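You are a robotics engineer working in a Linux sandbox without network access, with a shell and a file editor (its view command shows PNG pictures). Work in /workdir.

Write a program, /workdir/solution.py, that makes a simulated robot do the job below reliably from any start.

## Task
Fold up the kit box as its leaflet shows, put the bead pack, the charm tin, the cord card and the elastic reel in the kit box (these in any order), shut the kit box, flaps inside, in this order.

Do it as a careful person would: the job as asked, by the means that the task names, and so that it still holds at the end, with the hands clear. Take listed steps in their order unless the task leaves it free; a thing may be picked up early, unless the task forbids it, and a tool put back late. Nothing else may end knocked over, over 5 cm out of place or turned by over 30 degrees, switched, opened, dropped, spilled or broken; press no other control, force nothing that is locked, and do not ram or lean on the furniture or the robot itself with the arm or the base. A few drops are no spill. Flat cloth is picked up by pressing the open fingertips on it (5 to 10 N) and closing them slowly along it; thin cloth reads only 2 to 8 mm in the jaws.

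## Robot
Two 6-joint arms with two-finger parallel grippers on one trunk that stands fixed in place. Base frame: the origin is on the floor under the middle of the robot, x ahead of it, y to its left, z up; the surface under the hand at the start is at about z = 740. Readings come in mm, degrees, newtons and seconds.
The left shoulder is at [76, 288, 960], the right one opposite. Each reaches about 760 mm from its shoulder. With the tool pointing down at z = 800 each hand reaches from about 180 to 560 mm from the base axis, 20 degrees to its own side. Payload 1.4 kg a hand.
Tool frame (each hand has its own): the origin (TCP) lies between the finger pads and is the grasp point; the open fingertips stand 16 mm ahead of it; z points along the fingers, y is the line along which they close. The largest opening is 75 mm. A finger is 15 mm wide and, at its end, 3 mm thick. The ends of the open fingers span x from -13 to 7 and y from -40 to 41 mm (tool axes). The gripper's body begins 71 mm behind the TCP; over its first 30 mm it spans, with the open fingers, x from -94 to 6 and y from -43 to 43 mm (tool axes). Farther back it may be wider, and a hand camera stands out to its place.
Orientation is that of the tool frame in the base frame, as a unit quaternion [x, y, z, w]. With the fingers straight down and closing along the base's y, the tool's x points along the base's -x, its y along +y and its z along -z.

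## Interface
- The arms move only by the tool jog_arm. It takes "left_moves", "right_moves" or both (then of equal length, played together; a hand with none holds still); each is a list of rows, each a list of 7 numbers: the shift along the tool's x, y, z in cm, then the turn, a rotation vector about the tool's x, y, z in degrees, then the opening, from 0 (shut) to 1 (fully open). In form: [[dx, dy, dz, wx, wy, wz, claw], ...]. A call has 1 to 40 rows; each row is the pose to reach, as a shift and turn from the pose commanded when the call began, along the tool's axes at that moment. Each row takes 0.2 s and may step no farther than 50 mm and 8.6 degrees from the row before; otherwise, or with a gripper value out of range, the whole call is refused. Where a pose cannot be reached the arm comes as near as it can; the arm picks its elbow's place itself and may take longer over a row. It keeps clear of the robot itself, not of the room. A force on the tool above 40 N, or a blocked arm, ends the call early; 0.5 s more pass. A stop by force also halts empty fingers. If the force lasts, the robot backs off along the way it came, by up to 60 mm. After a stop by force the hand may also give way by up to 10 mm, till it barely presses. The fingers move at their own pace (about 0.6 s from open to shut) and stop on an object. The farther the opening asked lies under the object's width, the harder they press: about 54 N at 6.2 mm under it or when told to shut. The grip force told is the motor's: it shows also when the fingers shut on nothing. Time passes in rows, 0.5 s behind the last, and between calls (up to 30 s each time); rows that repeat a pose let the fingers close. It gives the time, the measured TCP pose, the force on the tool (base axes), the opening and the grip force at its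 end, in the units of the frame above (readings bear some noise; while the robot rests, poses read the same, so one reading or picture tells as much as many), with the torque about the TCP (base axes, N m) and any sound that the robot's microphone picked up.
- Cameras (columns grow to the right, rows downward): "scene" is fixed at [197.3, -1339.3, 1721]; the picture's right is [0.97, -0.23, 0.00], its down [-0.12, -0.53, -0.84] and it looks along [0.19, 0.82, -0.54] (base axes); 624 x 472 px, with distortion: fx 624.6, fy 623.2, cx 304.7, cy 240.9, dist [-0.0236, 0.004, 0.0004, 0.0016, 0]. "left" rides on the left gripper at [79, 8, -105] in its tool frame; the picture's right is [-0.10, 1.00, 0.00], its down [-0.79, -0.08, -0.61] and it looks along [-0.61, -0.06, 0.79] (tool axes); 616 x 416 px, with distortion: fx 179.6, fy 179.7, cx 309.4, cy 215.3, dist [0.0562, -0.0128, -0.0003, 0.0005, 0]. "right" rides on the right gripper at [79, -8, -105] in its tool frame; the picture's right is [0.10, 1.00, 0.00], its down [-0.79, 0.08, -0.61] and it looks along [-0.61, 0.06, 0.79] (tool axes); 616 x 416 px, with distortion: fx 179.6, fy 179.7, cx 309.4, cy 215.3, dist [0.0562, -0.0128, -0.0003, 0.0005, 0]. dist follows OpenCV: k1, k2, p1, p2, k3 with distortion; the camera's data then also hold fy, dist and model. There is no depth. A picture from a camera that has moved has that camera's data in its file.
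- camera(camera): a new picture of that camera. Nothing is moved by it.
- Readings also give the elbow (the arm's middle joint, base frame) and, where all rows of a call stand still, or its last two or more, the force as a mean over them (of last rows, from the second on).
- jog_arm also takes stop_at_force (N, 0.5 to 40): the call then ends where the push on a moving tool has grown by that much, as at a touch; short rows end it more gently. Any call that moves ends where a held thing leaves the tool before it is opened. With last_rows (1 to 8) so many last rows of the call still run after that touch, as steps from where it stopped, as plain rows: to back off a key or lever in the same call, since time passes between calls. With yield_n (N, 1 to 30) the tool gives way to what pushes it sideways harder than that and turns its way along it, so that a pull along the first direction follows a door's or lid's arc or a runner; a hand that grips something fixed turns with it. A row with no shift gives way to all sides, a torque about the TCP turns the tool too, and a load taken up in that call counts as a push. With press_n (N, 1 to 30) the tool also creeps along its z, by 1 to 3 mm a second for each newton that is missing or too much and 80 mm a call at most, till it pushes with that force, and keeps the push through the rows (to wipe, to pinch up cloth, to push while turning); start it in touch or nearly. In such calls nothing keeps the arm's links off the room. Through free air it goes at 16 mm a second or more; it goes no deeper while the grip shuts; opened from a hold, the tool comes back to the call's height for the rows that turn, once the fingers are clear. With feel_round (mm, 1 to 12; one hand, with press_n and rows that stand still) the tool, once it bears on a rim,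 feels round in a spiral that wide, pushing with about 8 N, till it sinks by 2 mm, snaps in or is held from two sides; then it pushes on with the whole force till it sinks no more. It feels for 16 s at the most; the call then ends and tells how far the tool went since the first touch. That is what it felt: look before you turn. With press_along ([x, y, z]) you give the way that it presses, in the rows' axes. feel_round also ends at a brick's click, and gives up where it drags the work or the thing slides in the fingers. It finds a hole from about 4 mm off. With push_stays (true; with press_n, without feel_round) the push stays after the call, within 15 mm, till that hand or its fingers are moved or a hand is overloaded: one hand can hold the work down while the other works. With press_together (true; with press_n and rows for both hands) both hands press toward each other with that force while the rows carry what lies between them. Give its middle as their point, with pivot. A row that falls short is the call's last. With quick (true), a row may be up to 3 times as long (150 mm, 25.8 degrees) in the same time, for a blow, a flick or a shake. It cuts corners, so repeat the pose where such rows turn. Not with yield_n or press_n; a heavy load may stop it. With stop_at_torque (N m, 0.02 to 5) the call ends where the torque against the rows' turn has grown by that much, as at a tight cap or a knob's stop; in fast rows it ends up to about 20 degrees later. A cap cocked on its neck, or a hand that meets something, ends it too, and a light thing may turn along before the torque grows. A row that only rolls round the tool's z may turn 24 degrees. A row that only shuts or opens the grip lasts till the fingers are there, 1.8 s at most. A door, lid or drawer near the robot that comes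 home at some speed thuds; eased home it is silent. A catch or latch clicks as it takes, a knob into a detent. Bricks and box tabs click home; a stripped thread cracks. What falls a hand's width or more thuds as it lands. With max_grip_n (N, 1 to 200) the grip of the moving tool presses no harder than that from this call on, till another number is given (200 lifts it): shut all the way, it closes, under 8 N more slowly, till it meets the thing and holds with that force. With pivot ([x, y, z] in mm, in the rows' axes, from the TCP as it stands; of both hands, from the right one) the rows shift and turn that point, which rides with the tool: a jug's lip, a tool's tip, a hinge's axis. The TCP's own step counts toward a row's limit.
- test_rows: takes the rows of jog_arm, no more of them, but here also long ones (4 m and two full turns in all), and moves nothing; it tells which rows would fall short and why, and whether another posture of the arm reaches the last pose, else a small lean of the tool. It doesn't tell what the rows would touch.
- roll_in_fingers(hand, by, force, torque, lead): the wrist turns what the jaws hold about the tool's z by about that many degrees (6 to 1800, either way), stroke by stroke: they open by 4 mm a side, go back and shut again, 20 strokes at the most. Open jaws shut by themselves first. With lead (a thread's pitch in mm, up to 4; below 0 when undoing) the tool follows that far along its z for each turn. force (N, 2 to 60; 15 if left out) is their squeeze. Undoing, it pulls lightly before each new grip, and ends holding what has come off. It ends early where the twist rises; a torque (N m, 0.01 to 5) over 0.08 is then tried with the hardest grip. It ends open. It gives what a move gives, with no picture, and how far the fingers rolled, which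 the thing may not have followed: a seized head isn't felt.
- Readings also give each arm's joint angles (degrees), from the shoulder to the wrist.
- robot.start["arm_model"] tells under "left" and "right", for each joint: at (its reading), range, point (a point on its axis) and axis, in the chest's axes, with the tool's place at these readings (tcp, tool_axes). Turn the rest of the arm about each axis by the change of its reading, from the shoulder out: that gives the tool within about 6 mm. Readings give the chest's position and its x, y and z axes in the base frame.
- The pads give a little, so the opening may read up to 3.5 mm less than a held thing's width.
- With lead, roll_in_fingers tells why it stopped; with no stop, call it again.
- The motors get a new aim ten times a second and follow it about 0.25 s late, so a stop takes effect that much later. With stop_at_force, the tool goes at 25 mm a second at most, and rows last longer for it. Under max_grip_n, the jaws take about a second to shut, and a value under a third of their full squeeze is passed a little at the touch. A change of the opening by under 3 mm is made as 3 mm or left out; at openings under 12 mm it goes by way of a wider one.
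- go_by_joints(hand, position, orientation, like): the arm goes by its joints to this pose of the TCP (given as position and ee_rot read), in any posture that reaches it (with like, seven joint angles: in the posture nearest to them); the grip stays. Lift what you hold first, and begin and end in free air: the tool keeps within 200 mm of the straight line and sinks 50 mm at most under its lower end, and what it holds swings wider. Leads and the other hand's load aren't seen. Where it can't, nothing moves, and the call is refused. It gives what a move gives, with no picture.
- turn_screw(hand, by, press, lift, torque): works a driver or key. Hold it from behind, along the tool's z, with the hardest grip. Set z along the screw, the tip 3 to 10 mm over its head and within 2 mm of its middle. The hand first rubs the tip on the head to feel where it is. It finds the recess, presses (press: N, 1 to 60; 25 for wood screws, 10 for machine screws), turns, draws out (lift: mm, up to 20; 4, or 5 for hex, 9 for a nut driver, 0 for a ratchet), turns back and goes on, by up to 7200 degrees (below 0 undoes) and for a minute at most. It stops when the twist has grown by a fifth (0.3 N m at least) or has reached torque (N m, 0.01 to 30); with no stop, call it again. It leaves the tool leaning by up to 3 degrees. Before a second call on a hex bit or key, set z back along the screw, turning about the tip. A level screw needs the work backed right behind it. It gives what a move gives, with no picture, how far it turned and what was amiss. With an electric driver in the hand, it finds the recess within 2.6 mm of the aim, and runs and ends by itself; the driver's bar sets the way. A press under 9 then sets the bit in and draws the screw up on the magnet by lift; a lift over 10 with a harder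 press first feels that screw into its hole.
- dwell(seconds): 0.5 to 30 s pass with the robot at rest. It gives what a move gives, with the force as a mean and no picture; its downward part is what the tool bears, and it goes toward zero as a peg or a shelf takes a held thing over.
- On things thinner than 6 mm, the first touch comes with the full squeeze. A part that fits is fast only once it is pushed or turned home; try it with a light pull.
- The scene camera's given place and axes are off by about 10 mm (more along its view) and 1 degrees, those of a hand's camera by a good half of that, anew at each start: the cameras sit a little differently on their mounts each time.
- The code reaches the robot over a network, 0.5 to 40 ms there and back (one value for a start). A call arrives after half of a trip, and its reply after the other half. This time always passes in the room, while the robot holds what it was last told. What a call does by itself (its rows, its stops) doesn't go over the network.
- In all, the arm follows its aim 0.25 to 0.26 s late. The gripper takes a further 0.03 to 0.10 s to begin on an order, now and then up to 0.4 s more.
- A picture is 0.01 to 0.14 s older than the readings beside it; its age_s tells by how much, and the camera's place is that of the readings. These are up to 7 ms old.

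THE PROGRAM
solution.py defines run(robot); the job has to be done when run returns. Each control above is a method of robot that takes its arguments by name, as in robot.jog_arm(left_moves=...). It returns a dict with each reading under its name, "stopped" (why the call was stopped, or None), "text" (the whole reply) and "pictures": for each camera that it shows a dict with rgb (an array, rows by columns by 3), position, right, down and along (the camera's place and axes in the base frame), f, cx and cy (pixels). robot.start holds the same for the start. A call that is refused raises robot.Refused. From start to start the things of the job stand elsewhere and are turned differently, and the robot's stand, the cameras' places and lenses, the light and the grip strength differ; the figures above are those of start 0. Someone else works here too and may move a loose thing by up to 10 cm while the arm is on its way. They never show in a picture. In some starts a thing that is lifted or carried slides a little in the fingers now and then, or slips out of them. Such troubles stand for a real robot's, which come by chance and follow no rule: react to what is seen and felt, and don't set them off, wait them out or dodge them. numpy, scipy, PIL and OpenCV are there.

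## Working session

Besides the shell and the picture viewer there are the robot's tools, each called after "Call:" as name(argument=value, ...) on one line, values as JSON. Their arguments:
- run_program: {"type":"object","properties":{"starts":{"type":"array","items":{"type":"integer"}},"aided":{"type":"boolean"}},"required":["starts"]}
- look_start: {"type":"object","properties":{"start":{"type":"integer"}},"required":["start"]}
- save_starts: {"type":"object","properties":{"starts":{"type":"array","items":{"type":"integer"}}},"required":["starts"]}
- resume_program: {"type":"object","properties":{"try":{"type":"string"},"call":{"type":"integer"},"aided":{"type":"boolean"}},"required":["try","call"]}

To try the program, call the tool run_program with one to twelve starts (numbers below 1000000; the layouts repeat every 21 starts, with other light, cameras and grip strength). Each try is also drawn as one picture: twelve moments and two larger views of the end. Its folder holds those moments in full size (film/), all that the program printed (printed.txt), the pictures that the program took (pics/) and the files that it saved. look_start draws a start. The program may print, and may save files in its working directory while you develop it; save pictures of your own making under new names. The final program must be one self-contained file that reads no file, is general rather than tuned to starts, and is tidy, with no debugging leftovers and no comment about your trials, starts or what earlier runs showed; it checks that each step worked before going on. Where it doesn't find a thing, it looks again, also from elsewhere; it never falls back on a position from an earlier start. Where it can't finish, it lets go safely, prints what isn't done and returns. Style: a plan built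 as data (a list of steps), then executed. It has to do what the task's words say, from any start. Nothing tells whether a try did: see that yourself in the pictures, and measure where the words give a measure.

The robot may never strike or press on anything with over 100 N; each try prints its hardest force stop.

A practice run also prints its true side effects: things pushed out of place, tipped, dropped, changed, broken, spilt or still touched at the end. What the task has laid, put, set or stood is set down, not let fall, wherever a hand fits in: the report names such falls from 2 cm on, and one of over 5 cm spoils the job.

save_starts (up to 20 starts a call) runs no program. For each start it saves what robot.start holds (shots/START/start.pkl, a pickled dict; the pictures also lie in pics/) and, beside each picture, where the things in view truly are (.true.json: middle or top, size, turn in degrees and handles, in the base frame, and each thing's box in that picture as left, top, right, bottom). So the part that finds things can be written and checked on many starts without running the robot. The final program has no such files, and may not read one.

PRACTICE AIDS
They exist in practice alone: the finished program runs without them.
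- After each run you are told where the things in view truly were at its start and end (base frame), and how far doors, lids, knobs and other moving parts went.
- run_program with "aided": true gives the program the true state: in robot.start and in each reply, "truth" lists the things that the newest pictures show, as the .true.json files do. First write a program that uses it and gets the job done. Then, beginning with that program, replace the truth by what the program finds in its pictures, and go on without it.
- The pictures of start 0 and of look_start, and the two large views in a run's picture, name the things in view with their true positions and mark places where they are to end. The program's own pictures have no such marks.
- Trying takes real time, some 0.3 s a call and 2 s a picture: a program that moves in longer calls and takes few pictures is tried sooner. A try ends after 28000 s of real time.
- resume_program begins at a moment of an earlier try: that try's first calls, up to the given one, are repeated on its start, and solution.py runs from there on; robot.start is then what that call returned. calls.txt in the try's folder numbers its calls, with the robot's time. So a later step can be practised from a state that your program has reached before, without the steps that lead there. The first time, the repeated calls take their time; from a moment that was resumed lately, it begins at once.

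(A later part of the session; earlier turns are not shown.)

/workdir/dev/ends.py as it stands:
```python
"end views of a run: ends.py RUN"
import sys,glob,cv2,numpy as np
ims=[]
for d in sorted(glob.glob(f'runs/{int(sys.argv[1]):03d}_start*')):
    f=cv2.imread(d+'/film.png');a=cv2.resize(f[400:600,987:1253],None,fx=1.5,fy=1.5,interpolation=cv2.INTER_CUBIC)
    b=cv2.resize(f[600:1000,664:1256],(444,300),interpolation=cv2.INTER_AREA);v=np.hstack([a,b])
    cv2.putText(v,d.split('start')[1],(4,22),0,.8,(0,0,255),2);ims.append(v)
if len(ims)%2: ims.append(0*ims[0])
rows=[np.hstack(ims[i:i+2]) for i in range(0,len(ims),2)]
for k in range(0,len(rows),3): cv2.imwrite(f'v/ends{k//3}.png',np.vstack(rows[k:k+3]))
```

Call:
run_program(starts=[327,328,329,330,331,332,333,334,335,336,337,338], aided=false)

```text
start 327: the program ran to its end; ended at 894 s after 533 calls; force stops 0; side effects: none; picture: runs/098_start327/film.png
truly, at the start (base frame, mm): kit box middle [458.0, 167.0, 741.0], turned -115.0 degrees; bead pack middle [364.0, -68.0, 754.0], turned -134.0 degrees; kit box inside top [459.0, 166.0, 743.0], turned -115.0 degrees; charm tin middle [414.0, -117.0, 754.0], turned -134.0 degrees; cord card middle [468.0, -169.0, 754.0], turned -134.0 degrees; elastic reel middle [522.0, -222.0, 754.0], turned -134.0 degrees; kit box right front ear middle [329.0, 96.0, 741.0], turned to -0.0 degrees (shut 90.0, open 0.0); kit box right side middle [408.0, 59.0, 741.0], turned to 0.0 degrees (shut 90.0, open 0.0); beige goods board middle [443.0, -145.0, 743.0], turned -134.0 degrees; kit box front wall middle [380.0, 203.0, 741.0], turned to -0.0 degrees (shut 90.0, open 0.0); kit box wall top middle [357.0, 213.0, 741.0], turned to -0.0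 degrees (shut 90.0, open 0.0); kit box inner wall middle [335.0, 223.0, 741.0], turned to -0.0 degrees (shut 90.0, open 0.0); kit box right back ear middle [486.0, 24.0, 741.0], turned to 0.0 degrees (shut 90.0, open 0.0); kit box back wall middle [536.0, 131.0, 741.0], turned to -0.0 degrees (shut 90.0, open 0.0); kit box left front ear middle [427.0, 311.0, 741.0], turned to -0.0 degrees (shut 90.0, open 0.0); kit box right lid wing middle [566.0, -2.0, 741.0], turned to 0.0 degrees (shut 90.0, open 0.0)
truly, at the end (base frame, mm): kit box middle [433.0, 105.0, 741.0], turned -23.0 degrees; kit box inside top [433.0, 107.0, 743.0], turned -23.0 degrees; kit box wall top middle [409.0, 49.0, 785.0], turned to 82.1 degrees (shut 90.0, open 0.0); kit box lid middle [435.0, 112.0, 781.0], turned to 95.8 degrees (shut 90.0, open 0.0); kit box inner wall middle [410.0, 53.0, 764.0], turned to 96.8 degrees (shut 90.0, open 0.0); kit box front wall middle [408.0, 46.0, 763.0], turned to 89.4 degrees (shut 90.0, open 0.0); kit box lid flap middle [412.0, 57.0, 761.0], turned to 83.7 degrees (shut 90.0, open 0.0); kit box back wall middle [458.0, 165.0, 763.0], turned to 87.3 degrees (shut 90.0, open 0.0); kit box left lid wing middle [352.0, 145.0, 765.0], turned to 97.2 degrees (shut 90.0, open 0.0); kit box left back ear middle [390.0, 190.0, 763.0], turned to 89.4 degrees (shut 90.0, open 0.0); kit box left side middle [344.0, 143.0, 763.0], turned to 90.1 degrees (shut 90.0, open 0.0); kit box right side middle [522.0, 68.0, 763.0], turned to 89.8 degrees (shut 90.0, open 0.0); beige goods board middle [443.0, -145.0, 743.0], turned -134.0 degrees
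truly, parts that move: kit box right front ear turns from 90 (shut) to 0 (open) degrees: -0 at the start, -27.6 to 165.8 on the way, 89.5 at the end; kit box right side turns from 90 (shut) to 0 (open) degrees: 0 at the start, 0 to 145.9 on the way, 89.8 at the end; kit box front wall turns from 90 (shut) to 0 (open) degrees: -0 at the start, -0 to 91.1 on the way, 89.4 at the end; kit box wall top turns from 90 (shut) to 0 (open) degrees: -0 at the start, -0 to 96.9 on the way, 82.1 at the end; kit box inner wall turns from 90 (shut) to 0 (open) degrees: -0 at the start, -0 to 111.1 on the way, 96.8 at the end; kit box right back ear turns from 90 (shut) to 0 (open) degrees: 0 at the start, -27.6 to 172 on the way, 89.4 at the end; kit box back wall turns from 90 (shut) to 0 (open) degrees: -0 at the start, -0.4 to 90.6 on the way, 87.3 at the end; kit box left front ear turns from 90 (shut) to 0 (open) degrees: -0 at the start, -12.5 to 164.2 on the way, 89.5 at the end

start 328: the program ran to its end; ended at 879 s after 551 calls; force stops 0; side effects: none; picture: runs/098_start328/film.png
truly, at the start (base frame, mm): kit box middle [466.0, 28.0, 741.0], turned 8.0 degrees; bead pack middle [337.0, -296.0, 754.0], turned -69.0 degrees; kit box inside top [466.0, 30.0, 743.0], turned 8.0 degrees; charm tin middle [403.0, -271.0, 754.0], turned -69.0 degrees; cord card middle [472.0, -243.0, 754.0], turned -69.0 degrees; elastic reel middle [542.0, -216.0, 754.0], turned -69.0 degrees; kit box left side middle [349.0, 11.0, 741.0], turned to 0.0 degrees (shut 90.0, open 0.0); kit box left back ear middle [337.0, 96.0, 741.0], turned to 0.0 degrees (shut 90.0, open 0.0); kit box left front ear middle [362.0, -76.0, 741.0], turned to -0.0 degrees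 (shut 90.0, open 0.0); kit box left lid wing middle [335.0, 180.0, 741.0], turned to 0.0 degrees (shut 90.0, open 0.0); kit box back wall middle [454.0, 113.0, 741.0], turned to -0.0 degrees (shut 90.0, open 0.0); beige goods board middle [440.0, -256.0, 743.0], turned -69.0 degrees; kit box front wall middle [479.0, -57.0, 741.0], turned to -0.0 degrees (shut 90.0, open 0.0); kit box wall top middle [482.0, -81.0, 741.0], turned to -0.0 degrees (shut 90.0, open 0.0); kit box lid middle [443.0, 193.0, 741.0], turned to -0.0 degrees (shut 90.0, open 0.0); kit box inner wall middle [486.0, -105.0, 741.0], turned to 0.0 degrees (shut 90.0, open 0.0)
truly, at the end (base frame, mm): kit box middle [488.0, -2.0, 741.0], turned -19.0 degrees; kit box inside top [489.0, -1.0, 743.0], turned -19.0 degrees; kit box lid middle [491.0, 4.0, 781.0], turned to 95.7 degrees (shut 90.0, open 0.0); kit box wall top middle [468.0, -60.0, 785.0], turned to 87.1 degrees (shut 90.0, open 0.0); kit box front wall middle [467.0, -63.0, 763.0], turned to 89.3 degrees (shut 90.0, open 0.0); kit box inner wall middle [470.0, -56.0, 764.0], turned to 92.0 degrees (shut 90.0, open 0.0); kit box lid flap middle [471.0, -52.0, 761.0], turned to 83.8 degrees (shut 90.0, open 0.0); kit box back wall middle [510.0, 59.0, 763.0], turned to 87.5 degrees (shut 90.0, open 0.0); kit box left lid wing middle [405.0, 32.0, 765.0], turned to 95.1 degrees (shut 90.0, open 0.0); kit box left back ear middle [440.0, 79.0, 763.0], turned to 89.4 degrees (shut 90.0, open 0.0); kit box left side middle [397.0, 29.0, 763.0], turned to 90.0 degrees (shut 90.0, open 0.0); kit box right side middle [580.0, -34.0, 763.0], turned to 89.7 degrees (shut 90.0, open 0.0); beige goods board middle [440.0, -256.0, 743.0], turned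 -69.0 degrees; box leaflet middle [862.0, -75.0, 873.0], turned -75.0 degrees
truly, parts that move: kit box left side turns from 90 (shut) to 0 (open) degrees: 0 at the start, 0 to 139.8 on the way, 90 at the end; kit box left back ear turns from 90 (shut) to 0 (open) degrees: 0 at the start, -11.4 to 169.4 on the way, 89.4 at the end; kit box left front ear turns from 90 (shut) to 0 (open) degrees: -0 at the start, -11.4 to 165.1 on the way, 89.5 at the end; kit box left lid wing turns from 90 (shut) to 0 (open) degrees: 0 at the start, 0 to 160 on the way, 95.1 at the end; kit box back wall turns from 90 (shut) to 0 (open) degrees: -0 at the start, -0.2 to 90.6 on the way, 87.5 at the end; kit box front wall turns from 90 (shut) to 0 (open) degrees: -0 at the start, -0 to 91.5 on the way, 89.3 at the end; kit box wall top turns from 90 (shut) to 0 (open) degrees: -0 at the start, -0 to 97.2 on the way, 87.1 at the end; kit box lid turns from 90 (shut) to 0 (open) degrees: -0 at the start, -0 to 95.7 on the way, 95.7 at the end

start 329: the program ran to its end; ended at 952 s after 580 calls; force stops 0; side effects: none; picture: runs/098_start329/film.png
truly, at the start (base frame, mm): kit box middle [441.0, 53.0, 741.0], turned 6.0 degrees; bead pack middle [613.0, -202.0, 754.0], turned 93.0 degrees; kit box inside top [441.0, 54.0, 743.0], turned 6.0 degrees; charm tin middle [543.0, -206.0, 754.0], turned 93.0 degrees; cord card middle [468.0, -210.0, 754.0], turned 93.0 degrees; elastic reel middle [393.0, -215.0, 754.0], turned 93.0 degrees; kit box left back ear middle [315.0, 125.0, 741.0], turned to 0.0 degrees (shut 90.0, open 0.0); kit box left side middle [323.0, 40.0, 741.0], turned to 0.0 degrees (shut 90.0, open 0.0); kit box left lid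 wing middle [316.0, 209.0, 741.0], turned to 0.0 degrees (shut 90.0, open 0.0); kit box back wall middle [432.0, 138.0, 741.0], turned to -0.0 degrees (shut 90.0, open 0.0); kit box left front ear middle [333.0, -47.0, 741.0], turned to -0.0 degrees (shut 90.0, open 0.0); kit box lid middle [423.0, 218.0, 741.0], turned to -0.0 degrees (shut 90.0, open 0.0); kit box front wall middle [450.0, -33.0, 741.0], turned to -0.0 degrees (shut 90.0, open 0.0); kit box wall top middle [452.0, -58.0, 741.0], turned to -0.0 degrees (shut 90.0, open 0.0); kit box lid flap middle [415.0, 294.0, 741.0], turned to 0.0 degrees (shut 90.0, open 0.0); kit box inner wall middle [455.0, -82.0, 741.0], turned to 0.0 degrees (shut 90.0, open 0.0)
truly, at the end (base frame, mm): kit box inside top [448.0, -10.0, 743.0], turned -32.0 degrees; kit box lid middle [451.0, -6.0, 782.0], turned to 95.1 degrees (shut 90.0, open 0.0); kit box wall top middle [415.0, -64.0, 785.0], turned to 80.9 degrees (shut 90.0, open 0.0); kit box front wall middle [413.0, -66.0, 763.0], turned to 89.4 degrees (shut 90.0, open 0.0); kit box inner wall middle [417.0, -60.0, 764.0], turned to 98.0 degrees (shut 90.0, open 0.0); kit box back wall middle [482.0, 43.0, 763.0], turned to 87.2 degrees (shut 90.0, open 0.0); kit box lid flap middle [419.0, -57.0, 762.0], turned to 84.5 degrees (shut 90.0, open 0.0); kit box left side middle [366.0, 40.0, 763.0], turned to 89.9 degrees (shut 90.0, open 0.0); kit box right side middle [529.0, -63.0, 763.0], turned to 89.7 degrees (shut 90.0, open 0.0); beige goods board middle [503.0, -208.0, 743.0], turned 93.0 degrees; box leaflet middle [878.0, 57.0, 873.0], turned -74.0 degrees
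truly, parts that move: kit box left back ear turns from 90 (shut) to 0 (open) degrees: 0 at the start, -14.3 to 172 on the way, 89.3 at the end; kit box left side turns from 90 (shut) to 0 (open) degrees: 0 at the start, 0 to 141.2 on the way, 89.9 at the end; kit box left lid wing turns from 90 (shut) to 0 (open) degrees: 0 at the start, 0 to 160.8 on the way, 95.1 at the end; kit box back wall turns from 90 (shut) to 0 (open) degrees: -0 at the start, -0.2 to 90.6 on the way, 87.2 at the end; kit box left front ear turns from 90 (shut) to 0 (open) degrees: -0 at the start, -14.3 to 165.6 on the way, 89.5 at the end; kit box lid turns from 90 (shut) to 0 (open) degrees: -0 at the start, -0.2 to 95.1 on the way, 95.1 at the end; kit box front wall turns from 90 (shut) to 0 (open) degrees: -0 at the start, -0 to 90.8 on the way, 89.4 at the end; kit box wall top turns from 90 (shut) to 0 (open) degrees: -0 at the start, -0 to 98 on the way, 80.9 at the end
shut the box: stopped in row 2 (right hand): the arm was blocked; the commanded pose is now the measured one

start 330: the program ran to its end; ended at 863 s after 533 calls; force stops 0; side effects: none; picture: runs/098_start330/film.png
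truly, at the start (base frame, mm): kit box middle [427.0, 132.0, 741.0], turned 17.0 degrees; bead pack middle [628.0, -192.0, 754.0], turned 95.0 degrees; kit box inside top [427.0, 133.0, 743.0], turned 17.0 degrees; charm tin middle [558.0, -198.0, 754.0], turned 95.0 degrees; cord card middle [484.0, -205.0, 754.0], turned 95.0 degrees; elastic reel middle [409.0, -211.0, 754.0], turned 95.0 degrees; kit box left side middle [314.0, 97.0, 741.0], turned to 0.0 degrees (shut 90.0, open 0.0); kit box left back ear middle [290.0, 178.0, 741.0], turned to 0.0 degrees (shut 90.0, open 0.0); kit box left front ear middle [340.0, 13.0, 741.0], turned to -0.0 degrees (shut 90.0, open 0.0); beige goods board middle [519.0, -202.0, 743.0], turned 95.0 degrees; kit box left lid wing middle [274.0, 262.0, 741.0], turned to 0.0 degrees (shut 90.0, open 0.0); kit box back wall middle [402.0, 214.0, 741.0], turned to -0.0 degrees (shut 90.0, open 0.0); kit box front wall middle [453.0, 50.0, 741.0], turned to -0.0 degrees (shut 90.0, open 0.0); kit box wall top middle [460.0, 26.0, 741.0], turned to -0.0 degrees (shut 90.0, open 0.0); kit box inner wall middle [467.0, 3.0, 741.0], turned to -0.0 degrees (shut 90.0, open 0.0); kit box lid middle [378.0, 291.0, 741.0], turned to -0.0 degrees (shut 90.0, open 0.0)
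truly, at the end (base frame, mm): kit box middle [512.0, -5.0, 741.0], turned -15.0 degrees; kit box inside top [512.0, -3.0, 743.0], turned -15.0 degrees; kit box wall top middle [496.0, -64.0, 785.0], turned to 81.4 degrees (shut 90.0, open 0.0); kit box lid middle [514.0, 2.0, 781.0], turned to 95.5 degrees (shut 90.0, open 0.0); kit box inner wall middle [497.0, -60.0, 764.0], turned to 97.5 degrees (shut 90.0, open 0.0); kit box front wall middle [496.0, -67.0, 763.0], turned to 89.4 degrees (shut 90.0, open 0.0); kit box lid flap middle [499.0, -56.0, 761.0], turned to 84.0 degrees (shut 90.0, open 0.0); kit box back wall middle [529.0, 58.0, 763.0], turned to 87.3 degrees (shut 90.0, open 0.0); kit box left lid wing middle [426.0, 23.0, 766.0], turned to 96.4 degrees (shut 90.0, open 0.0); kit box left back ear middle [458.0, 73.0, 763.0], turned to 89.4 degrees (shut 90.0, open 0.0); kit box left side middle [419.0, 20.0, 763.0], turned to 89.8 degrees (shut 90.0, open 0.0); kit box right side middle [605.0, -29.0, 763.0], turned to 89.7 degrees (shut 90.0, open 0.0); beige goods board middle [519.0, -202.0, 743.0], turned 95.0 degrees; box leaflet middle [838.0, 118.0, 873.0], turned -79.0 degrees
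truly, parts that move: kit box left side turns from 90 (shut) to 0 (open) degrees: 0 at the start, 0 to 139 on the way, 89.8 at the end; kit box left back ear turns from 90 (shut) to 0 (open) degrees: 0 at the start, -9.8 to 172 on the way, 89.4 at the end; kit box left front ear turns from 90 (shut) to 0 (open) degrees: -0 at the start, -9.8 to 165.1 on the way, 89.5 at the end; kit box left lid wing turns from 90 (shut) to 0 (open) degrees: 0 at the start, 0 to 163.4 on the way, 96.4 at the end; kit box back wall turns from 90 (shut) to 0 (open) degrees: -0 at the start, -0.3 to 90.6 on the way, 87.3 at the end; kit box front wall turns from 90 (shut) to 0 (open) degrees: -0 at the start, -0 to 91.1 on the way, 89.4 at the end; kit box wall top turns from 90 (shut) to 0 (open) degrees: -0 at the start, -0 to 97.1 on the way, 81.4 at the end; kit box inner wall turns from 90 (shut) to 0 (open) degrees: -0 at the start, -0 to 110.2 on the way, 97.5 at the end

start 331: the program ran to its end; ended at 987 s after 608 calls; force stops 0; side effects: none; picture: runs/098_start331/film.png
truly, at the start (base frame, mm): kit box middle [449.0, 259.0, 741.0], turned -117.0 degrees; bead pack middle [537.0, -15.0, 754.0], turned 113.0 degrees; kit box inside top [450.0, 258.0, 743.0], turned -117.0 degrees; charm tin middle [473.0, -42.0, 754.0], turned 113.0 degrees; cord card middle [404.0, -72.0, 754.0], turned 113.0 degrees; elastic reel middle [335.0, -102.0, 754.0], turned 113.0 degrees; beige goods board middle [436.0, -58.0, 743.0], turned 113.0 degrees; kit box right front ear middle [317.0, 194.0, 741.0], turned to -0.0 degrees (shut 90.0, open 0.0); kit box front wall middle [372.0, 298.0, 741.0], turned to -0.0 degrees (shut 90.0, open 0.0); kit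 box wall top middle [350.0, 309.0, 741.0], turned to -0.0 degrees (shut 90.0, open 0.0); kit box inner wall middle [328.0, 320.0, 741.0], turned to 0.0 degrees (shut 90.0, open 0.0); kit box right side middle [395.0, 154.0, 741.0], turned to 0.0 degrees (shut 90.0, open 0.0); kit box right back ear middle [471.0, 115.0, 741.0], turned to 0.0 degrees (shut 90.0, open 0.0); kit box back wall middle [525.0, 220.0, 741.0], turned to -0.0 degrees (shut 90.0, open 0.0); kit box left front ear middle [424.0, 404.0, 741.0], turned to -0.0 degrees (shut 90.0, open 0.0); kit box left side middle [502.0, 364.0, 741.0], turned to 0.0 degrees (shut 90.0, open 0.0)
truly, at the end (base frame, mm): kit box inside top [385.0, 158.0, 743.0], turned -23.0 degrees; kit box lid middle [387.0, 163.0, 781.0], turned to 95.9 degrees (shut 90.0, open 0.0); kit box wall top middle [361.0, 100.0, 785.0], turned to 80.7 degrees (shut 90.0, open 0.0); kit box inner wall middle [362.0, 104.0, 764.0], turned to 98.2 degrees (shut 90.0, open 0.0); kit box front wall middle [360.0, 97.0, 763.0], turned to 89.4 degrees (shut 90.0, open 0.0); kit box lid flap middle [364.0, 108.0, 761.0], turned to 83.7 degrees (shut 90.0, open 0.0); kit box back wall middle [409.0, 217.0, 763.0], turned to 87.3 degrees (shut 90.0, open 0.0); kit box left lid wing middle [302.0, 197.0, 765.0], turned to 92.6 degrees (shut 90.0, open 0.0); kit box left back ear middle [341.0, 241.0, 763.0], turned to 89.3 degrees (shut 90.0, open 0.0); kit box right side middle [474.0, 119.0, 763.0], turned to 89.8 degrees (shut 90.0, open 0.0); beige goods board middle [436.0, -58.0, 743.0], turned 113.0 degrees
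truly, parts that move: kit box right front ear turns from 90 (shut) to 0 (open) degrees: -0 at the start, -12.5 to 163.5 on the way, 89.5 at the end; kit box front wall turns from 90 (shut) to 0 (open) degrees: -0 at the start, -0 to 90.8 on the way, 89.4 at the end; kit box wall top turns from 90 (shut) to 0 (open) degrees: -0 at the start, -0 to 98.5 on the way, 80.7 at the end; kit box inner wall turns from 90 (shut) to 0 (open) degrees: 0 at the start, 0 to 110.7 on the way, 98.2 at the end; kit box right side turns from 90 (shut) to 0 (open) degrees: 0 at the start, 0 to 140.3 on the way, 89.8 at the end; kit box right back ear turns from 90 (shut) to 0 (open) degrees: 0 at the start, -12.4 to 170.1 on the way, 89.3 at the end; kit box back wall turns from 90 (shut) to 0 (open) degrees: -0 at the start, -0.2 to 90.6 on the way, 87.3 at the end; kit box left front ear turns from 90 (shut) to 0 (open) degrees: -0 at the start, -13.6 to 164.5 on the way, 89.5 at the end
fold up the right side: it stands at 6 degrees

start 332: the program ran to its end; ended at 913 s after 567 calls; force stops 0; side effects: none; picture: runs/098_start332/film.png
truly, at the start (base frame, mm): kit box middle [476.0, 182.0, 741.0], turned -8.0 degrees; bead pack middle [597.0, -116.0, 754.0], turned 81.0 degrees; kit box inside top [476.0, 184.0, 743.0], turned -8.0 degrees; charm tin middle [528.0, -106.0, 754.0], turned 81.0 degrees; cord card middle [454.0, -95.0, 754.0], turned 81.0 degrees; elastic reel middle [380.0, -83.0, 754.0], turned 81.0 degrees; beige goods board middle [489.0, -100.0, 743.0], turned 81.0 degrees; kit box left front ear middle [347.0, 110.0, 741.0], turned to -0.0 degrees (shut 90.0, open 0.0); kit box left side middle [358.0, 197.0, 741.0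], turned to 0.0 degrees (shut 90.0, open 0.0); kit box left back ear middle [370.0, 282.0, 741.0], turned to 0.0 degrees (shut 90.0, open 0.0); kit box inner wall middle [458.0, 48.0, 741.0], turned to 0.0 degrees (shut 90.0, open 0.0); kit box front wall middle [464.0, 97.0, 741.0], turned to -0.0 degrees (shut 90.0, open 0.0); kit box wall top middle [461.0, 72.0, 741.0], turned to -0.0 degrees (shut 90.0, open 0.0); kit box back wall middle [487.0, 267.0, 741.0], turned to -0.0 degrees (shut 90.0, open 0.0); kit box left lid wing middle [391.0, 364.0, 741.0], turned to 0.0 degrees (shut 90.0, open 0.0); kit box lid middle [497.0, 347.0, 741.0], turned to -0.0 degrees (shut 90.0, open 0.0)
truly, at the end (base frame, mm): kit box inside top [358.0, 205.0, 743.0], turned -21.0 degrees; kit box wall top middle [336.0, 146.0, 785.0], turned to 80.7 degrees (shut 90.0, open 0.0); kit box lid middle [360.0, 210.0, 781.0], turned to 95.9 degrees (shut 90.0, open 0.0); kit box inner wall middle [337.0, 150.0, 764.0], turned to 98.2 degrees (shut 90.0, open 0.0); kit box front wall middle [335.0, 143.0, 763.0], turned to 89.4 degrees (shut 90.0, open 0.0); kit box lid flap middle [339.0, 154.0, 761.0], turned to 83.6 degrees (shut 90.0, open 0.0); kit box back wall middle [381.0, 264.0, 763.0], turned to 87.3 degrees (shut 90.0, open 0.0); kit box right side middle [448.0, 168.0, 763.0], turned to 90.3 degrees (shut 90.0, open 0.0); kit box left lid wing middle [274.0, 241.0, 765.0], turned to 92.5 degrees (shut 90.0, open 0.0); kit box left side middle [268.0, 238.0, 763.0], turned to 89.8 degrees (shut 90.0, open 0.0); beige goods board middle [489.0, -100.0, 743.0], turned 81.0 degrees
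truly, parts that move: kit box left front ear turns from 90 (shut) to 0 (open) degrees: -0 at the start, -8.7 to 164.9 on the way, 89.5 at the end; kit box left side turns from 90 (shut) to 0 (open) degrees: 0 at the start, 0 to 138.5 on the way, 89.8 at the end; kit box left back ear turns from 90 (shut) to 0 (open) degrees: 0 at the start, -8.7 to 162.2 on the way, 89.5 at the end; kit box inner wall turns from 90 (shut) to 0 (open) degrees: 0 at the start, 0 to 109.9 on the way, 98.2 at the end; kit box front wall turns from 90 (shut) to 0 (open) degrees: -0 at the start, -0 to 90.8 on the way, 89.4 at the end; kit box wall top turns from 90 (shut) to 0 (open) degrees: -0 at the start, -0 to 98.1 on the way, 80.7 at the end; kit box back wall turns from 90 (shut) to 0 (open) degrees: -0 at the start, -0.4 to 90.6 on the way, 87.3 at the end; kit box left lid wing turns from 90 (shut) to 0 (open) degrees: 0 at the start, 0 to 156 on the way, 92.5 at the end

start 333: the program ran to its end; ended at 770 s after 508 calls; force stops 0; side effects: none; picture: runs/098_start333/film.png
truly, at the start (base frame, mm): kit box middle [410.0, 82.0, 741.0], turned -77.0 degrees; bead pack middle [577.0, -258.0, 754.0], turned 72.0 degrees; kit box inside top [412.0, 82.0, 743.0], turned -77.0 degrees; charm tin middle [511.0, -236.0, 754.0], turned 72.0 degrees; cord card middle [440.0, -213.0, 754.0], turned 72.0 degrees; elastic reel middle [369.0, -189.0, 754.0], turned 72.0 degrees; kit box inner wall middle [279.0, 51.0, 741.0], turned to -0.0 degrees (shut 90.0, open 0.0); kit box wall top middle [302.0, 56.0, 741.0], turned to -0.0 degrees (shut 90.0, open 0.0); kit box front wall middle [326.0, 62.0, 741.0], turned to -0.0 degrees (shut 90.0, open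 0.0); kit box left front ear middle [297.0, 176.0, 741.0], turned to -0.0 degrees (shut 90.0, open 0.0); kit box right front ear middle [352.0, -53.0, 741.0], turned to -0.0 degrees (shut 90.0, open 0.0); kit box left side middle [383.0, 197.0, 741.0], turned to 0.0 degrees (shut 90.0, open 0.0); kit box right side middle [437.0, -33.0, 741.0], turned to 0.0 degrees (shut 90.0, open 0.0); kit box back wall middle [493.0, 102.0, 741.0], turned to -0.0 degrees (shut 90.0, open 0.0); kit box left back ear middle [465.0, 216.0, 741.0], turned to 0.0 degrees (shut 90.0, open 0.0); kit box right back ear middle [520.0, -13.0, 741.0], turned to 0.0 degrees (shut 90.0, open 0.0)
truly, at the end (base frame, mm): kit box middle [464.0, 58.0, 741.0], turned -14.0 degrees; kit box inside top [465.0, 60.0, 743.0], turned -14.0 degrees; kit box wall top middle [449.0, -1.0, 785.0], turned to 83.5 degrees (shut 90.0, open 0.0); kit box lid middle [466.0, 65.0, 781.0], turned to 95.7 degrees (shut 90.0, open 0.0); kit box front wall middle [449.0, -5.0, 763.0], turned to 89.3 degrees (shut 90.0, open 0.0); kit box inner wall middle [450.0, 2.0, 764.0], turned to 95.4 degrees (shut 90.0, open 0.0); kit box lid flap middle [451.0, 7.0, 761.0], turned to 83.9 degrees (shut 90.0, open 0.0); kit box back wall middle [480.0, 121.0, 763.0], turned to 87.3 degrees (shut 90.0, open 0.0); kit box left front ear middle [382.0, 16.0, 763.0], turned to 89.5 degrees (shut 90.0, open 0.0); kit box left back ear middle [409.0, 135.0, 763.0], turned to 89.5 degrees (shut 90.0, open 0.0); kit box left lid wing middle [376.0, 85.0, 765.0], turned to 88.0 degrees (shut 90.0, open 0.0); kit box left side middle [371.0, 81.0, 763.0], turned to 89.8 degrees (shut 90.0, open 0.0); kit box right side middle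 [558.0, 34.0, 763.0], turned to 89.7 degrees (shut 90.0, open 0.0); beige goods board middle [473.0, -224.0, 743.0], turned 72.0 degrees; box leaflet middle [846.0, 38.0, 873.0], turned -89.0 degrees
truly, parts that move: kit box inner wall turns from 90 (shut) to 0 (open) degrees: -0 at the start, -0 to 110.6 on the way, 95.4 at the end; kit box wall top turns from 90 (shut) to 0 (open) degrees: -0 at the start, -0 to 97.3 on the way, 83.5 at the end; kit box front wall turns from 90 (shut) to 0 (open) degrees: -0 at the start, -0 to 91.5 on the way, 89.3 at the end; kit box left front ear turns from 90 (shut) to 0 (open) degrees: -0 at the start, -9.4 to 164.5 on the way, 89.5 at the end; kit box right front ear turns from 90 (shut) to 0 (open) degrees: -0 at the start, -8.7 to 165.5 on the way, 89.5 at the end; kit box left side turns from 90 (shut) to 0 (open) degrees: 0 at the start, 0 to 138.8 on the way, 89.8 at the end; kit box right side turns from 90 (shut) to 0 (open) degrees: 0 at the start, 0 to 138.5 on the way, 89.7 at the end; kit box back wall turns from 90 (shut) to 0 (open) degrees: -0 at the start, -0.2 to 90.6 on the way, 87.3 at the end

start 334: the program ran to its end; ended at 816 s after 525 calls; force stops 0; side effects: none; picture: runs/098_start334/film.png
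truly, at the start (base frame, mm): kit box middle [462.0, 67.0, 741.0], turned -93.0 degrees; bead pack middle [333.0, -183.0, 754.0], turned -81.0 degrees; kit box inside top [464.0, 67.0, 743.0], turned -93.0 degrees; charm tin middle [402.0, -173.0, 754.0], turned -81.0 degrees; cord card middle [476.0, -162.0, 754.0], turned -81.0 degrees; elastic reel middle [550.0, -151.0, 754.0], turned -81.0 degrees; kit box inner wall middle [327.0, 74.0, 741.0], turned to 0.0 degrees (shut 90.0, open 0.0); kit box wall top middle [351.0, 73.0, 741.0], turned to -0.0 degrees (shut 90.0, open 0.0); kit box front wall middle [376.0, 72.0, 741.0], turned to -0.0 degrees (shut 90.0, open 0.0); kit box right front ear middle [367.0, -46.0, 741.0], turned to -0.0 degrees (shut 90.0, open 0.0); kit box left front ear middle [381.0, 190.0, 741.0], turned to -0.0 degrees (shut 90.0, open 0.0); kit box right side middle [455.0, -51.0, 741.0], turned to 0.0 degrees (shut 90.0, open 0.0); kit box left side middle [469.0, 185.0, 741.0], turned to 0.0 degrees (shut 90.0, open 0.0); beige goods board middle [442.0, -167.0, 743.0], turned -81.0 degrees; kit box back wall middle [548.0, 62.0, 741.0], turned to -0.0 degrees (shut 90.0, open 0.0); kit box right back ear middle [540.0, -56.0, 741.0], turned to 0.0 degrees (shut 90.0, open 0.0)
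truly, at the end (base frame, mm): kit box middle [476.0, 56.0, 741.0], turned -12.0 degrees; kit box inside top [476.0, 57.0, 743.0], turned -12.0 degrees; kit box wall top middle [463.0, -4.0, 785.0], turned to 80.5 degrees (shut 90.0, open 0.0); kit box lid middle [477.0, 63.0, 781.0], turned to 95.8 degrees (shut 90.0, open 0.0); kit box inner wall middle [464.0, 0.0, 765.0], turned to 98.4 degrees (shut 90.0, open 0.0); kit box front wall middle [463.0, -7.0, 763.0], turned to 89.4 degrees (shut 90.0, open 0.0); kit box lid flap middle [465.0, 4.0, 761.0], turned to 83.7 degrees (shut 90.0, open 0.0); kit box back wall middle [490.0, 119.0, 763.0], turned to 87.3 degrees (shut 90.0, open 0.0); kit box left lid wing middle [387.0, 80.0, 765.0], turned to 89.0 degrees (shut 90.0, open 0.0); kit box right side middle [570.0, 36.0, 763.0], turned to 89.8 degrees (shut 90.0, open 0.0); kit box left back ear middle [418.0, 130.0, 763.0], turned to 89.4 degrees (shut 90.0, open 0.0); kit box left side middle [381.0, 76.0, 763.0], turned to 89.7 degrees (shut 90.0, open 0.0); beige goods board middle [442.0, -167.0, 743.0], turned -81.0 degrees; box leaflet middle [843.0, 71.0, 873.0], turned -87.0 degrees
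truly, parts that move: kit box inner wall turns from 90 (shut) to 0 (open) degrees: 0 at the start, 0 to 110.2 on the way, 98.4 at the end; kit box wall top turns from 90 (shut) to 0 (open) degrees: -0 at the start, -0 to 97.3 on the way, 80.5 at the end; kit box front wall turns from 90 (shut) to 0 (open) degrees: -0 at the start, -0 to 90.9 on the way, 89.4 at the end; kit box right front ear turns from 90 (shut) to 0 (open) degrees: -0 at the start, -4.6 to 165.6 on the way, 89.5 at the end; kit box left front ear turns from 90 (shut) to 0 (open) degrees: -0 at the start, -10.4 to 165.2 on the way, 89.5 at the end; kit box right side turns from 90 (shut) to 0 (open) degrees: 0 at the start, 0 to 136.6 on the way, 89.8 at the end; kit box left side turns from 90 (shut) to 0 (open) degrees: 0 at the start, 0 to 139.3 on the way, 89.7 at the end; kit box back wall turns from 90 (shut) to 0 (open) degrees: -0 at the start, -0.3 to 90.6 on the way, 87.3 at the end

start 335: the program ran to its end; ended at 954 s after 607 calls; force stops 1, the hardest at 40 N; side effects: none; picture: runs/098_start335/film.png
truly, at the start (base frame, mm): kit box middle [394.0, 210.0, 741.0], turned 39.0 degrees; bead pack middle [288.0, -69.0, 754.0], turned -114.0 degrees; kit box inside top [393.0, 212.0, 743.0], turned 39.0 degrees; charm tin middle [352.0, -98.0, 754.0], turned -114.0 degrees; cord card middle [421.0, -129.0, 754.0], turned -114.0 degrees; elastic reel middle [489.0, -160.0, 754.0], turned -114.0 degrees; beige goods board middle [389.0, -114.0, 743.0], turned -114.0 degrees; kit box left front ear middle [357.0, 68.0, 741.0], turned to -0.0 degrees (shut 90.0, open 0.0); kit box left back ear middle [249.0, 203.0, 741.0], turned to 0.0 degrees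 (shut 90.0, open 0.0); kit box left side middle [302.0, 136.0, 741.0], turned to 0.0 degrees (shut 90.0, open 0.0); kit box back wall middle [340.0, 277.0, 741.0], turned to -0.0 degrees (shut 90.0, open 0.0); kit box left lid wing middle [204.0, 275.0, 741.0], turned to 0.0 degrees (shut 90.0, open 0.0); kit box lid middle [290.0, 340.0, 741.0], turned to -0.0 degrees (shut 90.0, open 0.0); kit box front wall middle [448.0, 144.0, 741.0], turned to -0.0 degrees (shut 90.0, open 0.0); kit box inner wall middle [479.0, 105.0, 741.0], turned to -0.0 degrees (shut 90.0, open 0.0); kit box wall top middle [463.0, 124.0, 741.0], turned to -0.0 degrees (shut 90.0, open 0.0)
truly, at the end (base frame, mm): kit box middle [493.0, 208.0, 742.0], turned 5.0 degrees; bead pack middle [288.0, -69.0, 754.0], turned -114.0 degrees; kit box inside top [492.0, 210.0, 743.0], turned 5.0 degrees; charm tin middle [352.0, -98.0, 754.0], turned -114.0 degrees; cord card middle [421.0, -129.0, 754.0], turned -114.0 degrees; elastic reel middle [489.0, -160.0, 754.0], turned -114.0 degrees; kit box inner wall middle [502.0, 94.0, 784.0], turned to 1.8 degrees (shut 90.0, open 0.0); kit box right side middle [590.0, 216.0, 763.0], turned to 85.4 degrees (shut 90.0, open 0.0); kit box right back ear middle [562.0, 284.0, 765.0], turned to 67.8 degrees (shut 90.0, open 0.0); kit box right front ear middle [569.0, 151.0, 765.0], turned to 85.1 degrees (shut 90.0, open 0.0); kit box wall top middle [501.0, 103.0, 761.0], turned to 41.8 degrees (shut 90.0, open 0.0); kit box left front ear middle [421.0, 140.0, 770.0], turned to 88.4 degrees (shut 90.0, open 0.0); kit box front wall middle [500.0, 124.0, 750.0], turned to 22.9 degrees (shut 90.0, open 0.0); kit box back wall middle [485.0, 294.0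, 742.0], turned to -0.0 degrees (shut 90.0, open 0.0); kit box left side middle [390.0, 200.0, 762.0], turned to 73.6 degrees (shut 90.0, open 0.0); kit box left back ear middle [408.0, 263.0, 769.0], turned to 86.7 degrees (shut 90.0, open 0.0)
truly, parts that move: kit box left front ear turns from 90 (shut) to 0 (open) degrees: -0 at the start, -3.8 to 165.6 on the way, 88.4 at the end; kit box left back ear turns from 90 (shut) to 0 (open) degrees: 0 at the start, -3.8 to 167.8 on the way, 86.7 at the end; kit box left side turns from 90 (shut) to 0 (open) degrees: 0 at the start, 0 to 136.2 on the way, 73.6 at the end; kit box back wall turns from 90 (shut) to 0 (open) degrees: -0 at the start, -0.4 to 0.9 on the way, -0 at the end; kit box left lid wing turns from 90 (shut) to 0 (open) degrees: 0 at the start, 0 to 0 on the way, 0 at the end; kit box lid turns from 90 (shut) to 0 (open) degrees: -0 at the start, -0 to 0.3 on the way, 0 at the end; kit box front wall turns from 90 (shut) to 0 (open) degrees: -0 at the start, -0.1 to 90.8 on the way, 22.9 at the end; kit box inner wall turns from 90 (shut) to 0 (open) degrees: -0 at the start, -6.7 to 24.7 on the way, 1.8 at the end
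raise and lock the front wall: the tabs did not click
raise and lock the front wall: the inner wall jams on the floor
raise and lock the front wall: a pose was out of reach
raise and lock the front wall: the tabs did not click
raise and lock the front wall: stopped in row 2 (right hand): the arm was blocked; the commanded pose is now the measured one
Giving up: 5 tries did not do it. Not done: raise and lock the front wall; fold up the flap; fold up the left wing; fold up the right wing; raise the lid; put the bead pack in the box; put the cord card in the box; put the charm tin in the box; put the elastic reel in the box; shut the box.

start 336: the program ran to its end; ended at 847 s after 531 calls; force stops 0; side effects: none; picture: runs/098_start336/film.png
truly, at the start (base frame, mm): kit box middle [427.0, 132.0, 741.0], turned -103.0 degrees; bead pack middle [616.0, -187.0, 754.0], turned 91.0 degrees; kit box inside top [428.0, 132.0, 743.0], turned -103.0 degrees; charm tin middle [546.0, -188.0, 754.0], turned 91.0 degrees; cord card middle [471.0, -190.0, 754.0], turned 91.0 degrees; elastic reel middle [396.0, -191.0, 754.0], turned 91.0 degrees; kit box front wall middle [343.0, 151.0, 741.0], turned to -0.0 degrees (shut 90.0, open 0.0); kit box wall top middle [319.0, 157.0, 741.0], turned to -0.0 degrees (shut 90.0, open 0.0); kit box right front ear middle [315.0, 37.0, 741.0], turned to -0.0 degrees (shut 90.0, open 0.0); kit box inner wall middle [295.0, 162.0, 741.0], turned to 0.0 degrees (shut 90.0, open 0.0); kit box right side middle [401.0, 17.0, 741.0], turned to 0.0 degrees (shut 90.0, open 0.0); kit box left front ear middle [367.0, 267.0, 741.0], turned to -0.0 degrees (shut 90.0, open 0.0); kit box back wall middle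 [510.0, 114.0, 741.0], turned to -0.0 degrees (shut 90.0, open 0.0); kit box right back ear middle [484.0, -1.0, 741.0], turned to 0.0 degrees (shut 90.0, open 0.0); kit box left side middle [453.0, 248.0, 741.0], turned to 0.0 degrees (shut 90.0, open 0.0); beige goods board middle [506.0, -189.0, 743.0], turned 91.0 degrees
truly, at the end (base frame, mm): kit box middle [469.0, 42.0, 741.0], turned -9.0 degrees; kit box inside top [469.0, 44.0, 743.0], turned -9.0 degrees; kit box lid middle [470.0, 49.0, 782.0], turned to 95.5 degrees (shut 90.0, open 0.0); kit box wall top middle [459.0, -18.0, 785.0], turned to 88.1 degrees (shut 90.0, open 0.0); kit box front wall middle [459.0, -22.0, 763.0], turned to 89.3 degrees (shut 90.0, open 0.0); kit box inner wall middle [460.0, -15.0, 764.0], turned to 90.9 degrees (shut 90.0, open 0.0); kit box back wall middle [479.0, 106.0, 763.0], turned to 87.3 degrees (shut 90.0, open 0.0); kit box lid flap middle [460.0, -10.0, 761.0], turned to 84.0 degrees (shut 90.0, open 0.0); kit box left front ear middle [391.0, -7.0, 763.0], turned to 89.5 degrees (shut 90.0, open 0.0); kit box left back ear middle [407.0, 114.0, 763.0], turned to 89.3 degrees (shut 90.0, open 0.0); kit box left lid wing middle [380.0, 61.0, 766.0], turned to 94.0 degrees (shut 90.0, open 0.0); kit box right side middle [564.0, 27.0, 763.0], turned to 89.6 degrees (shut 90.0, open 0.0); kit box left side middle [373.0, 57.0, 763.0], turned to 89.8 degrees (shut 90.0, open 0.0); beige goods board middle [506.0, -189.0, 743.0], turned 91.0 degrees; box leaflet middle [889.0, -54.0, 873.0], turned -84.0 degrees
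truly, parts that move: kit box front wall turns from 90 (shut) to 0 (open) degrees: -0 at the start, -0 to 90.8 on the way, 89.3 at the end; kit box wall top turns from 90 (shut) to 0 (open) degrees: -0 at the start, -0 to 97.6 on the way, 88.1 at the end; kit box right front ear turns from 90 (shut) to 0 (open) degrees: -0 at the start, -9.3 to 166.3 on the way, 89.5 at the end; kit box inner wall turns from 90 (shut) to 0 (open) degrees: 0 at the start, 0 to 111.4 on the way, 90.9 at the end; kit box right side turns from 90 (shut) to 0 (open) degrees: 0 at the start, 0 to 138.8 on the way, 89.6 at the end; kit box left front ear turns from 90 (shut) to 0 (open) degrees: -0 at the start, -18.8 to 165.7 on the way, 89.5 at the end; kit box back wall turns from 90 (shut) to 0 (open) degrees: -0 at the start, -0.2 to 90.6 on the way, 87.3 at the end; kit box right back ear turns from 90 (shut) to 0 (open) degrees: 0 at the start, -9.3 to 171 on the way, 89.4 at the end

start 337: the program ran to its end; ended at 881 s after 549 calls; force stops 0; side effects: none; picture: runs/098_start337/film.png
truly, at the start (base frame, mm): kit box middle [422.0, 62.0, 741.0], turned -123.0 degrees; bead pack middle [338.0, -139.0, 754.0], turned -127.0 degrees; kit box inside top [423.0, 61.0, 743.0], turned -123.0 degrees; charm tin middle [393.0, -182.0, 754.0], turned -127.0 degrees; cord card middle [453.0, -227.0, 754.0], turned -127.0 degrees; elastic reel middle [512.0, -273.0, 754.0], turned -127.0 degrees; kit box right front ear middle [284.0, 10.0, 741.0], turned to -0.0 degrees (shut 90.0, open 0.0); kit box inner wall middle [308.0, 135.0, 741.0], turned to 0.0 degrees (shut 90.0, open 0.0); kit box wall top middle [329.0, 122.0, 741.0], turned to -0.0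 degrees (shut 90.0, open 0.0); kit box front wall middle [350.0, 108.0, 741.0], turned to -0.0 degrees (shut 90.0, open 0.0); kit box right side middle [358.0, -37.0, 741.0], turned to 0.0 degrees (shut 90.0, open 0.0); beige goods board middle [425.0, -206.0, 743.0], turned -127.0 degrees; kit box left front ear middle [412.0, 209.0, 741.0], turned to -0.0 degrees (shut 90.0, open 0.0); kit box right back ear middle [430.0, -83.0, 741.0], turned to 0.0 degrees (shut 90.0, open 0.0); kit box back wall middle [494.0, 16.0, 741.0], turned to -0.0 degrees (shut 90.0, open 0.0); kit box left side middle [486.0, 161.0, 741.0], turned to 0.0 degrees (shut 90.0, open 0.0)
truly, at the end (base frame, mm): kit box middle [457.0, 45.0, 741.0], turned -19.0 degrees; kit box inside top [458.0, 46.0, 743.0], turned -19.0 degrees; kit box lid middle [460.0, 51.0, 783.0], turned to 94.4 degrees (shut 90.0, open 0.0); kit box wall top middle [438.0, -13.0, 785.0], turned to 83.9 degrees (shut 90.0, open 0.0); kit box front wall middle [437.0, -16.0, 763.0], turned to 89.3 degrees (shut 90.0, open 0.0); kit box inner wall middle [439.0, -9.0, 764.0], turned to 95.1 degrees (shut 90.0, open 0.0); kit box lid flap middle [441.0, -5.0, 764.0], turned to 85.2 degrees (shut 90.0, open 0.0); kit box back wall middle [478.0, 106.0, 763.0], turned to 87.2 degrees (shut 90.0, open 0.0); kit box left lid wing middle [372.0, 78.0, 767.0], turned to 92.1 degrees (shut 90.0, open 0.0); kit box left back ear middle [409.0, 126.0, 763.0], turned to 89.5 degrees (shut 90.0, open 0.0); kit box left side middle [366.0, 76.0, 763.0], turned to 89.9 degrees (shut 90.0, open 0.0); kit box right side middle [549.0, 14.0, 763.0], turned to 89.7 degrees (shut 90.0, open 0.0); beige goods board middle [425.0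, -206.0, 743.0], turned -127.0 degrees; box leaflet middle [785.0, 105.0, 873.0], turned -84.0 degrees
truly, parts that move: kit box right front ear turns from 90 (shut) to 0 (open) degrees: -0 at the start, -7.1 to 166.7 on the way, 89.5 at the end; kit box inner wall turns from 90 (shut) to 0 (open) degrees: 0 at the start, 0 to 109.9 on the way, 95.1 at the end; kit box wall top turns from 90 (shut) to 0 (open) degrees: -0 at the start, -0 to 97.4 on the way, 83.9 at the end; kit box front wall turns from 90 (shut) to 0 (open) degrees: -0 at the start, -0 to 91.4 on the way, 89.3 at the end; kit box right side turns from 90 (shut) to 0 (open) degrees: 0 at the start, 0 to 137.7 on the way, 89.7 at the end; kit box left front ear turns from 90 (shut) to 0 (open) degrees: -0 at the start, -8.6 to 165.4 on the way, 89.5 at the end; kit box right back ear turns from 90 (shut) to 0 (open) degrees: 0 at the start, -7 to 172 on the way, 93.3 at the end; kit box back wall turns from 90 (shut) to 0 (open) degrees: -0 at the start, -0.2 to 90.6 on the way, 87.2 at the end

start 338: the program ran to its end; ended at 903 s after 570 calls; force stops 0; side effects: none; picture: runs/098_start338/film.png
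truly, at the start (base frame, mm): kit box middle [410.0, 123.0, 741.0], turned -111.0 degrees; bead pack middle [255.0, -155.0, 754.0], turned -80.0 degrees; kit box inside top [411.0, 122.0, 743.0], turned -111.0 degrees; charm tin middle [324.0, -143.0, 754.0], turned -80.0 degrees; cord card middle [398.0, -129.0, 754.0], turned -80.0 degrees; elastic reel middle [472.0, -116.0, 754.0], turned -80.0 degrees; beige goods board middle [363.0, -136.0, 743.0], turned -80.0 degrees; kit box front wall middle [330.0, 154.0, 741.0], turned to -0.0 degrees (shut 90.0, open 0.0); kit box wall top middle [306.0, 163.0, 741.0], turned to -0.0 degrees (shut 90.0, open 0.0); kit box inner wall middle [284.0, 172.0, 741.0], turned to 0.0 degrees (shut 90.0, open 0.0); kit box right front ear middle [285.0, 45.0, 741.0], turned to -0.0 degrees (shut 90.0, open 0.0); kit box right side middle [367.0, 13.0, 741.0], turned to 0.0 degrees (shut 90.0, open 0.0); kit box left front ear middle [370.0, 265.0, 741.0], turned to -0.0 degrees (shut 90.0, open 0.0); kit box right back ear middle [446.0, -18.0, 741.0], turned to 0.0 degrees (shut 90.0, open 0.0); kit box back wall middle [490.0, 92.0, 741.0], turned to -0.0 degrees (shut 90.0, open 0.0); kit box left side middle [452.0, 233.0, 741.0], turned to 0.0 degrees (shut 90.0, open 0.0)
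truly, at the end (base frame, mm): kit box inside top [382.0, 149.0, 743.0], turned -20.0 degrees; kit box wall top middle [360.0, 90.0, 785.0], turned to 80.4 degrees (shut 90.0, open 0.0); kit box lid middle [384.0, 153.0, 781.0], turned to 95.6 degrees (shut 90.0, open 0.0); kit box inner wall middle [361.0, 93.0, 765.0], turned to 98.5 degrees (shut 90.0, open 0.0); kit box front wall middle [359.0, 87.0, 763.0], turned to 89.4 degrees (shut 90.0, open 0.0); kit box lid flap middle [363.0, 98.0, 761.0], turned to 84.0 degrees (shut 90.0, open 0.0); kit box back wall middle [404.0, 208.0, 763.0], turned to 87.6 degrees (shut 90.0, open 0.0); kit box left lid wing middle [299.0, 183.0, 765.0], turned to 97.6 degrees (shut 90.0, open 0.0); kit box left side middle [291.0, 181.0, 763.0], turned to 89.7 degrees (shut 90.0, open 0.0); kit box right side middle [472.0, 113.0, 763.0], turned to 89.7 degrees (shut 90.0, open 0.0); beige goods board middle [364.0, -136.0, 743.0], turned -80.0 degrees
truly, parts that move: kit box front wall turns from 90 (shut) to 0 (open) degrees: -0 at the start, -0 to 90.7 on the way, 89.4 at the end; kit box wall top turns from 90 (shut) to 0 (open) degrees: -0 at the start, -0 to 98.1 on the way, 80.4 at the end; kit box inner wall turns from 90 (shut) to 0 (open) degrees: 0 at the start, 0 to 110.1 on the way, 98.5 at the end; kit box right front ear turns from 90 (shut) to 0 (open) degrees: -0 at the start, -10.4 to 166 on the way, 89.5 at the end; kit box right side turns from 90 (shut) to 0 (open) degrees: 0 at the start, 0 to 139.3 on the way, 89.7 at the end; kit box left front ear turns from 90 (shut) to 0 (open) degrees: -0 at the start, -19.4 to 165.9 on the way, 89.5 at the end; kit box right back ear turns from 90 (shut) to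 0 (open) degrees: 0 at the start, -10.4 to 172 on the way, 89.2 at the end; kit box back wall turns from 90 (shut) to 0 (open) degrees: -0 at the start, -0.2 to 90.6 on the way, 87.6 at the end
```

```bash
cd /workdir; python3 dev/ends.py 98; ls runs/098_start335 runs/098_start335/film; ls runs/098_start335/pics | wc -l; cat runs/098_start335/printed.txt
```

```text
runs/098_start335:
calls.txt
film
film.png
pics
printed.txt
solution.py

runs/098_start335/film:
00_0s.png
01_36s.png
02_80s.png
03_126s.png
04_158s.png
05_209s.png
06_304s.png
07_388s.png
08_478s.png
09_591s.png
10_830s.png
11_954s.png
166
raise and lock the front wall: the tabs did not click
raise and lock the front wall: the inner wall jams on the floor
raise and lock the front wall: a pose was out of reach
raise and lock the front wall: the tabs did not click
raise and lock the front wall: stopped in row 2 (right hand): the arm was blocked; the commanded pose is now the measured one
Giving up: 5 tries did not do it. Not done: raise and lock the front wall; fold up the flap; fold up the left wing; fold up the right wing; raise the lid; put the bead pack in the box; put the cord card in the box; put the charm tin in the box; put the elastic reel in the box; shut the box.
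```

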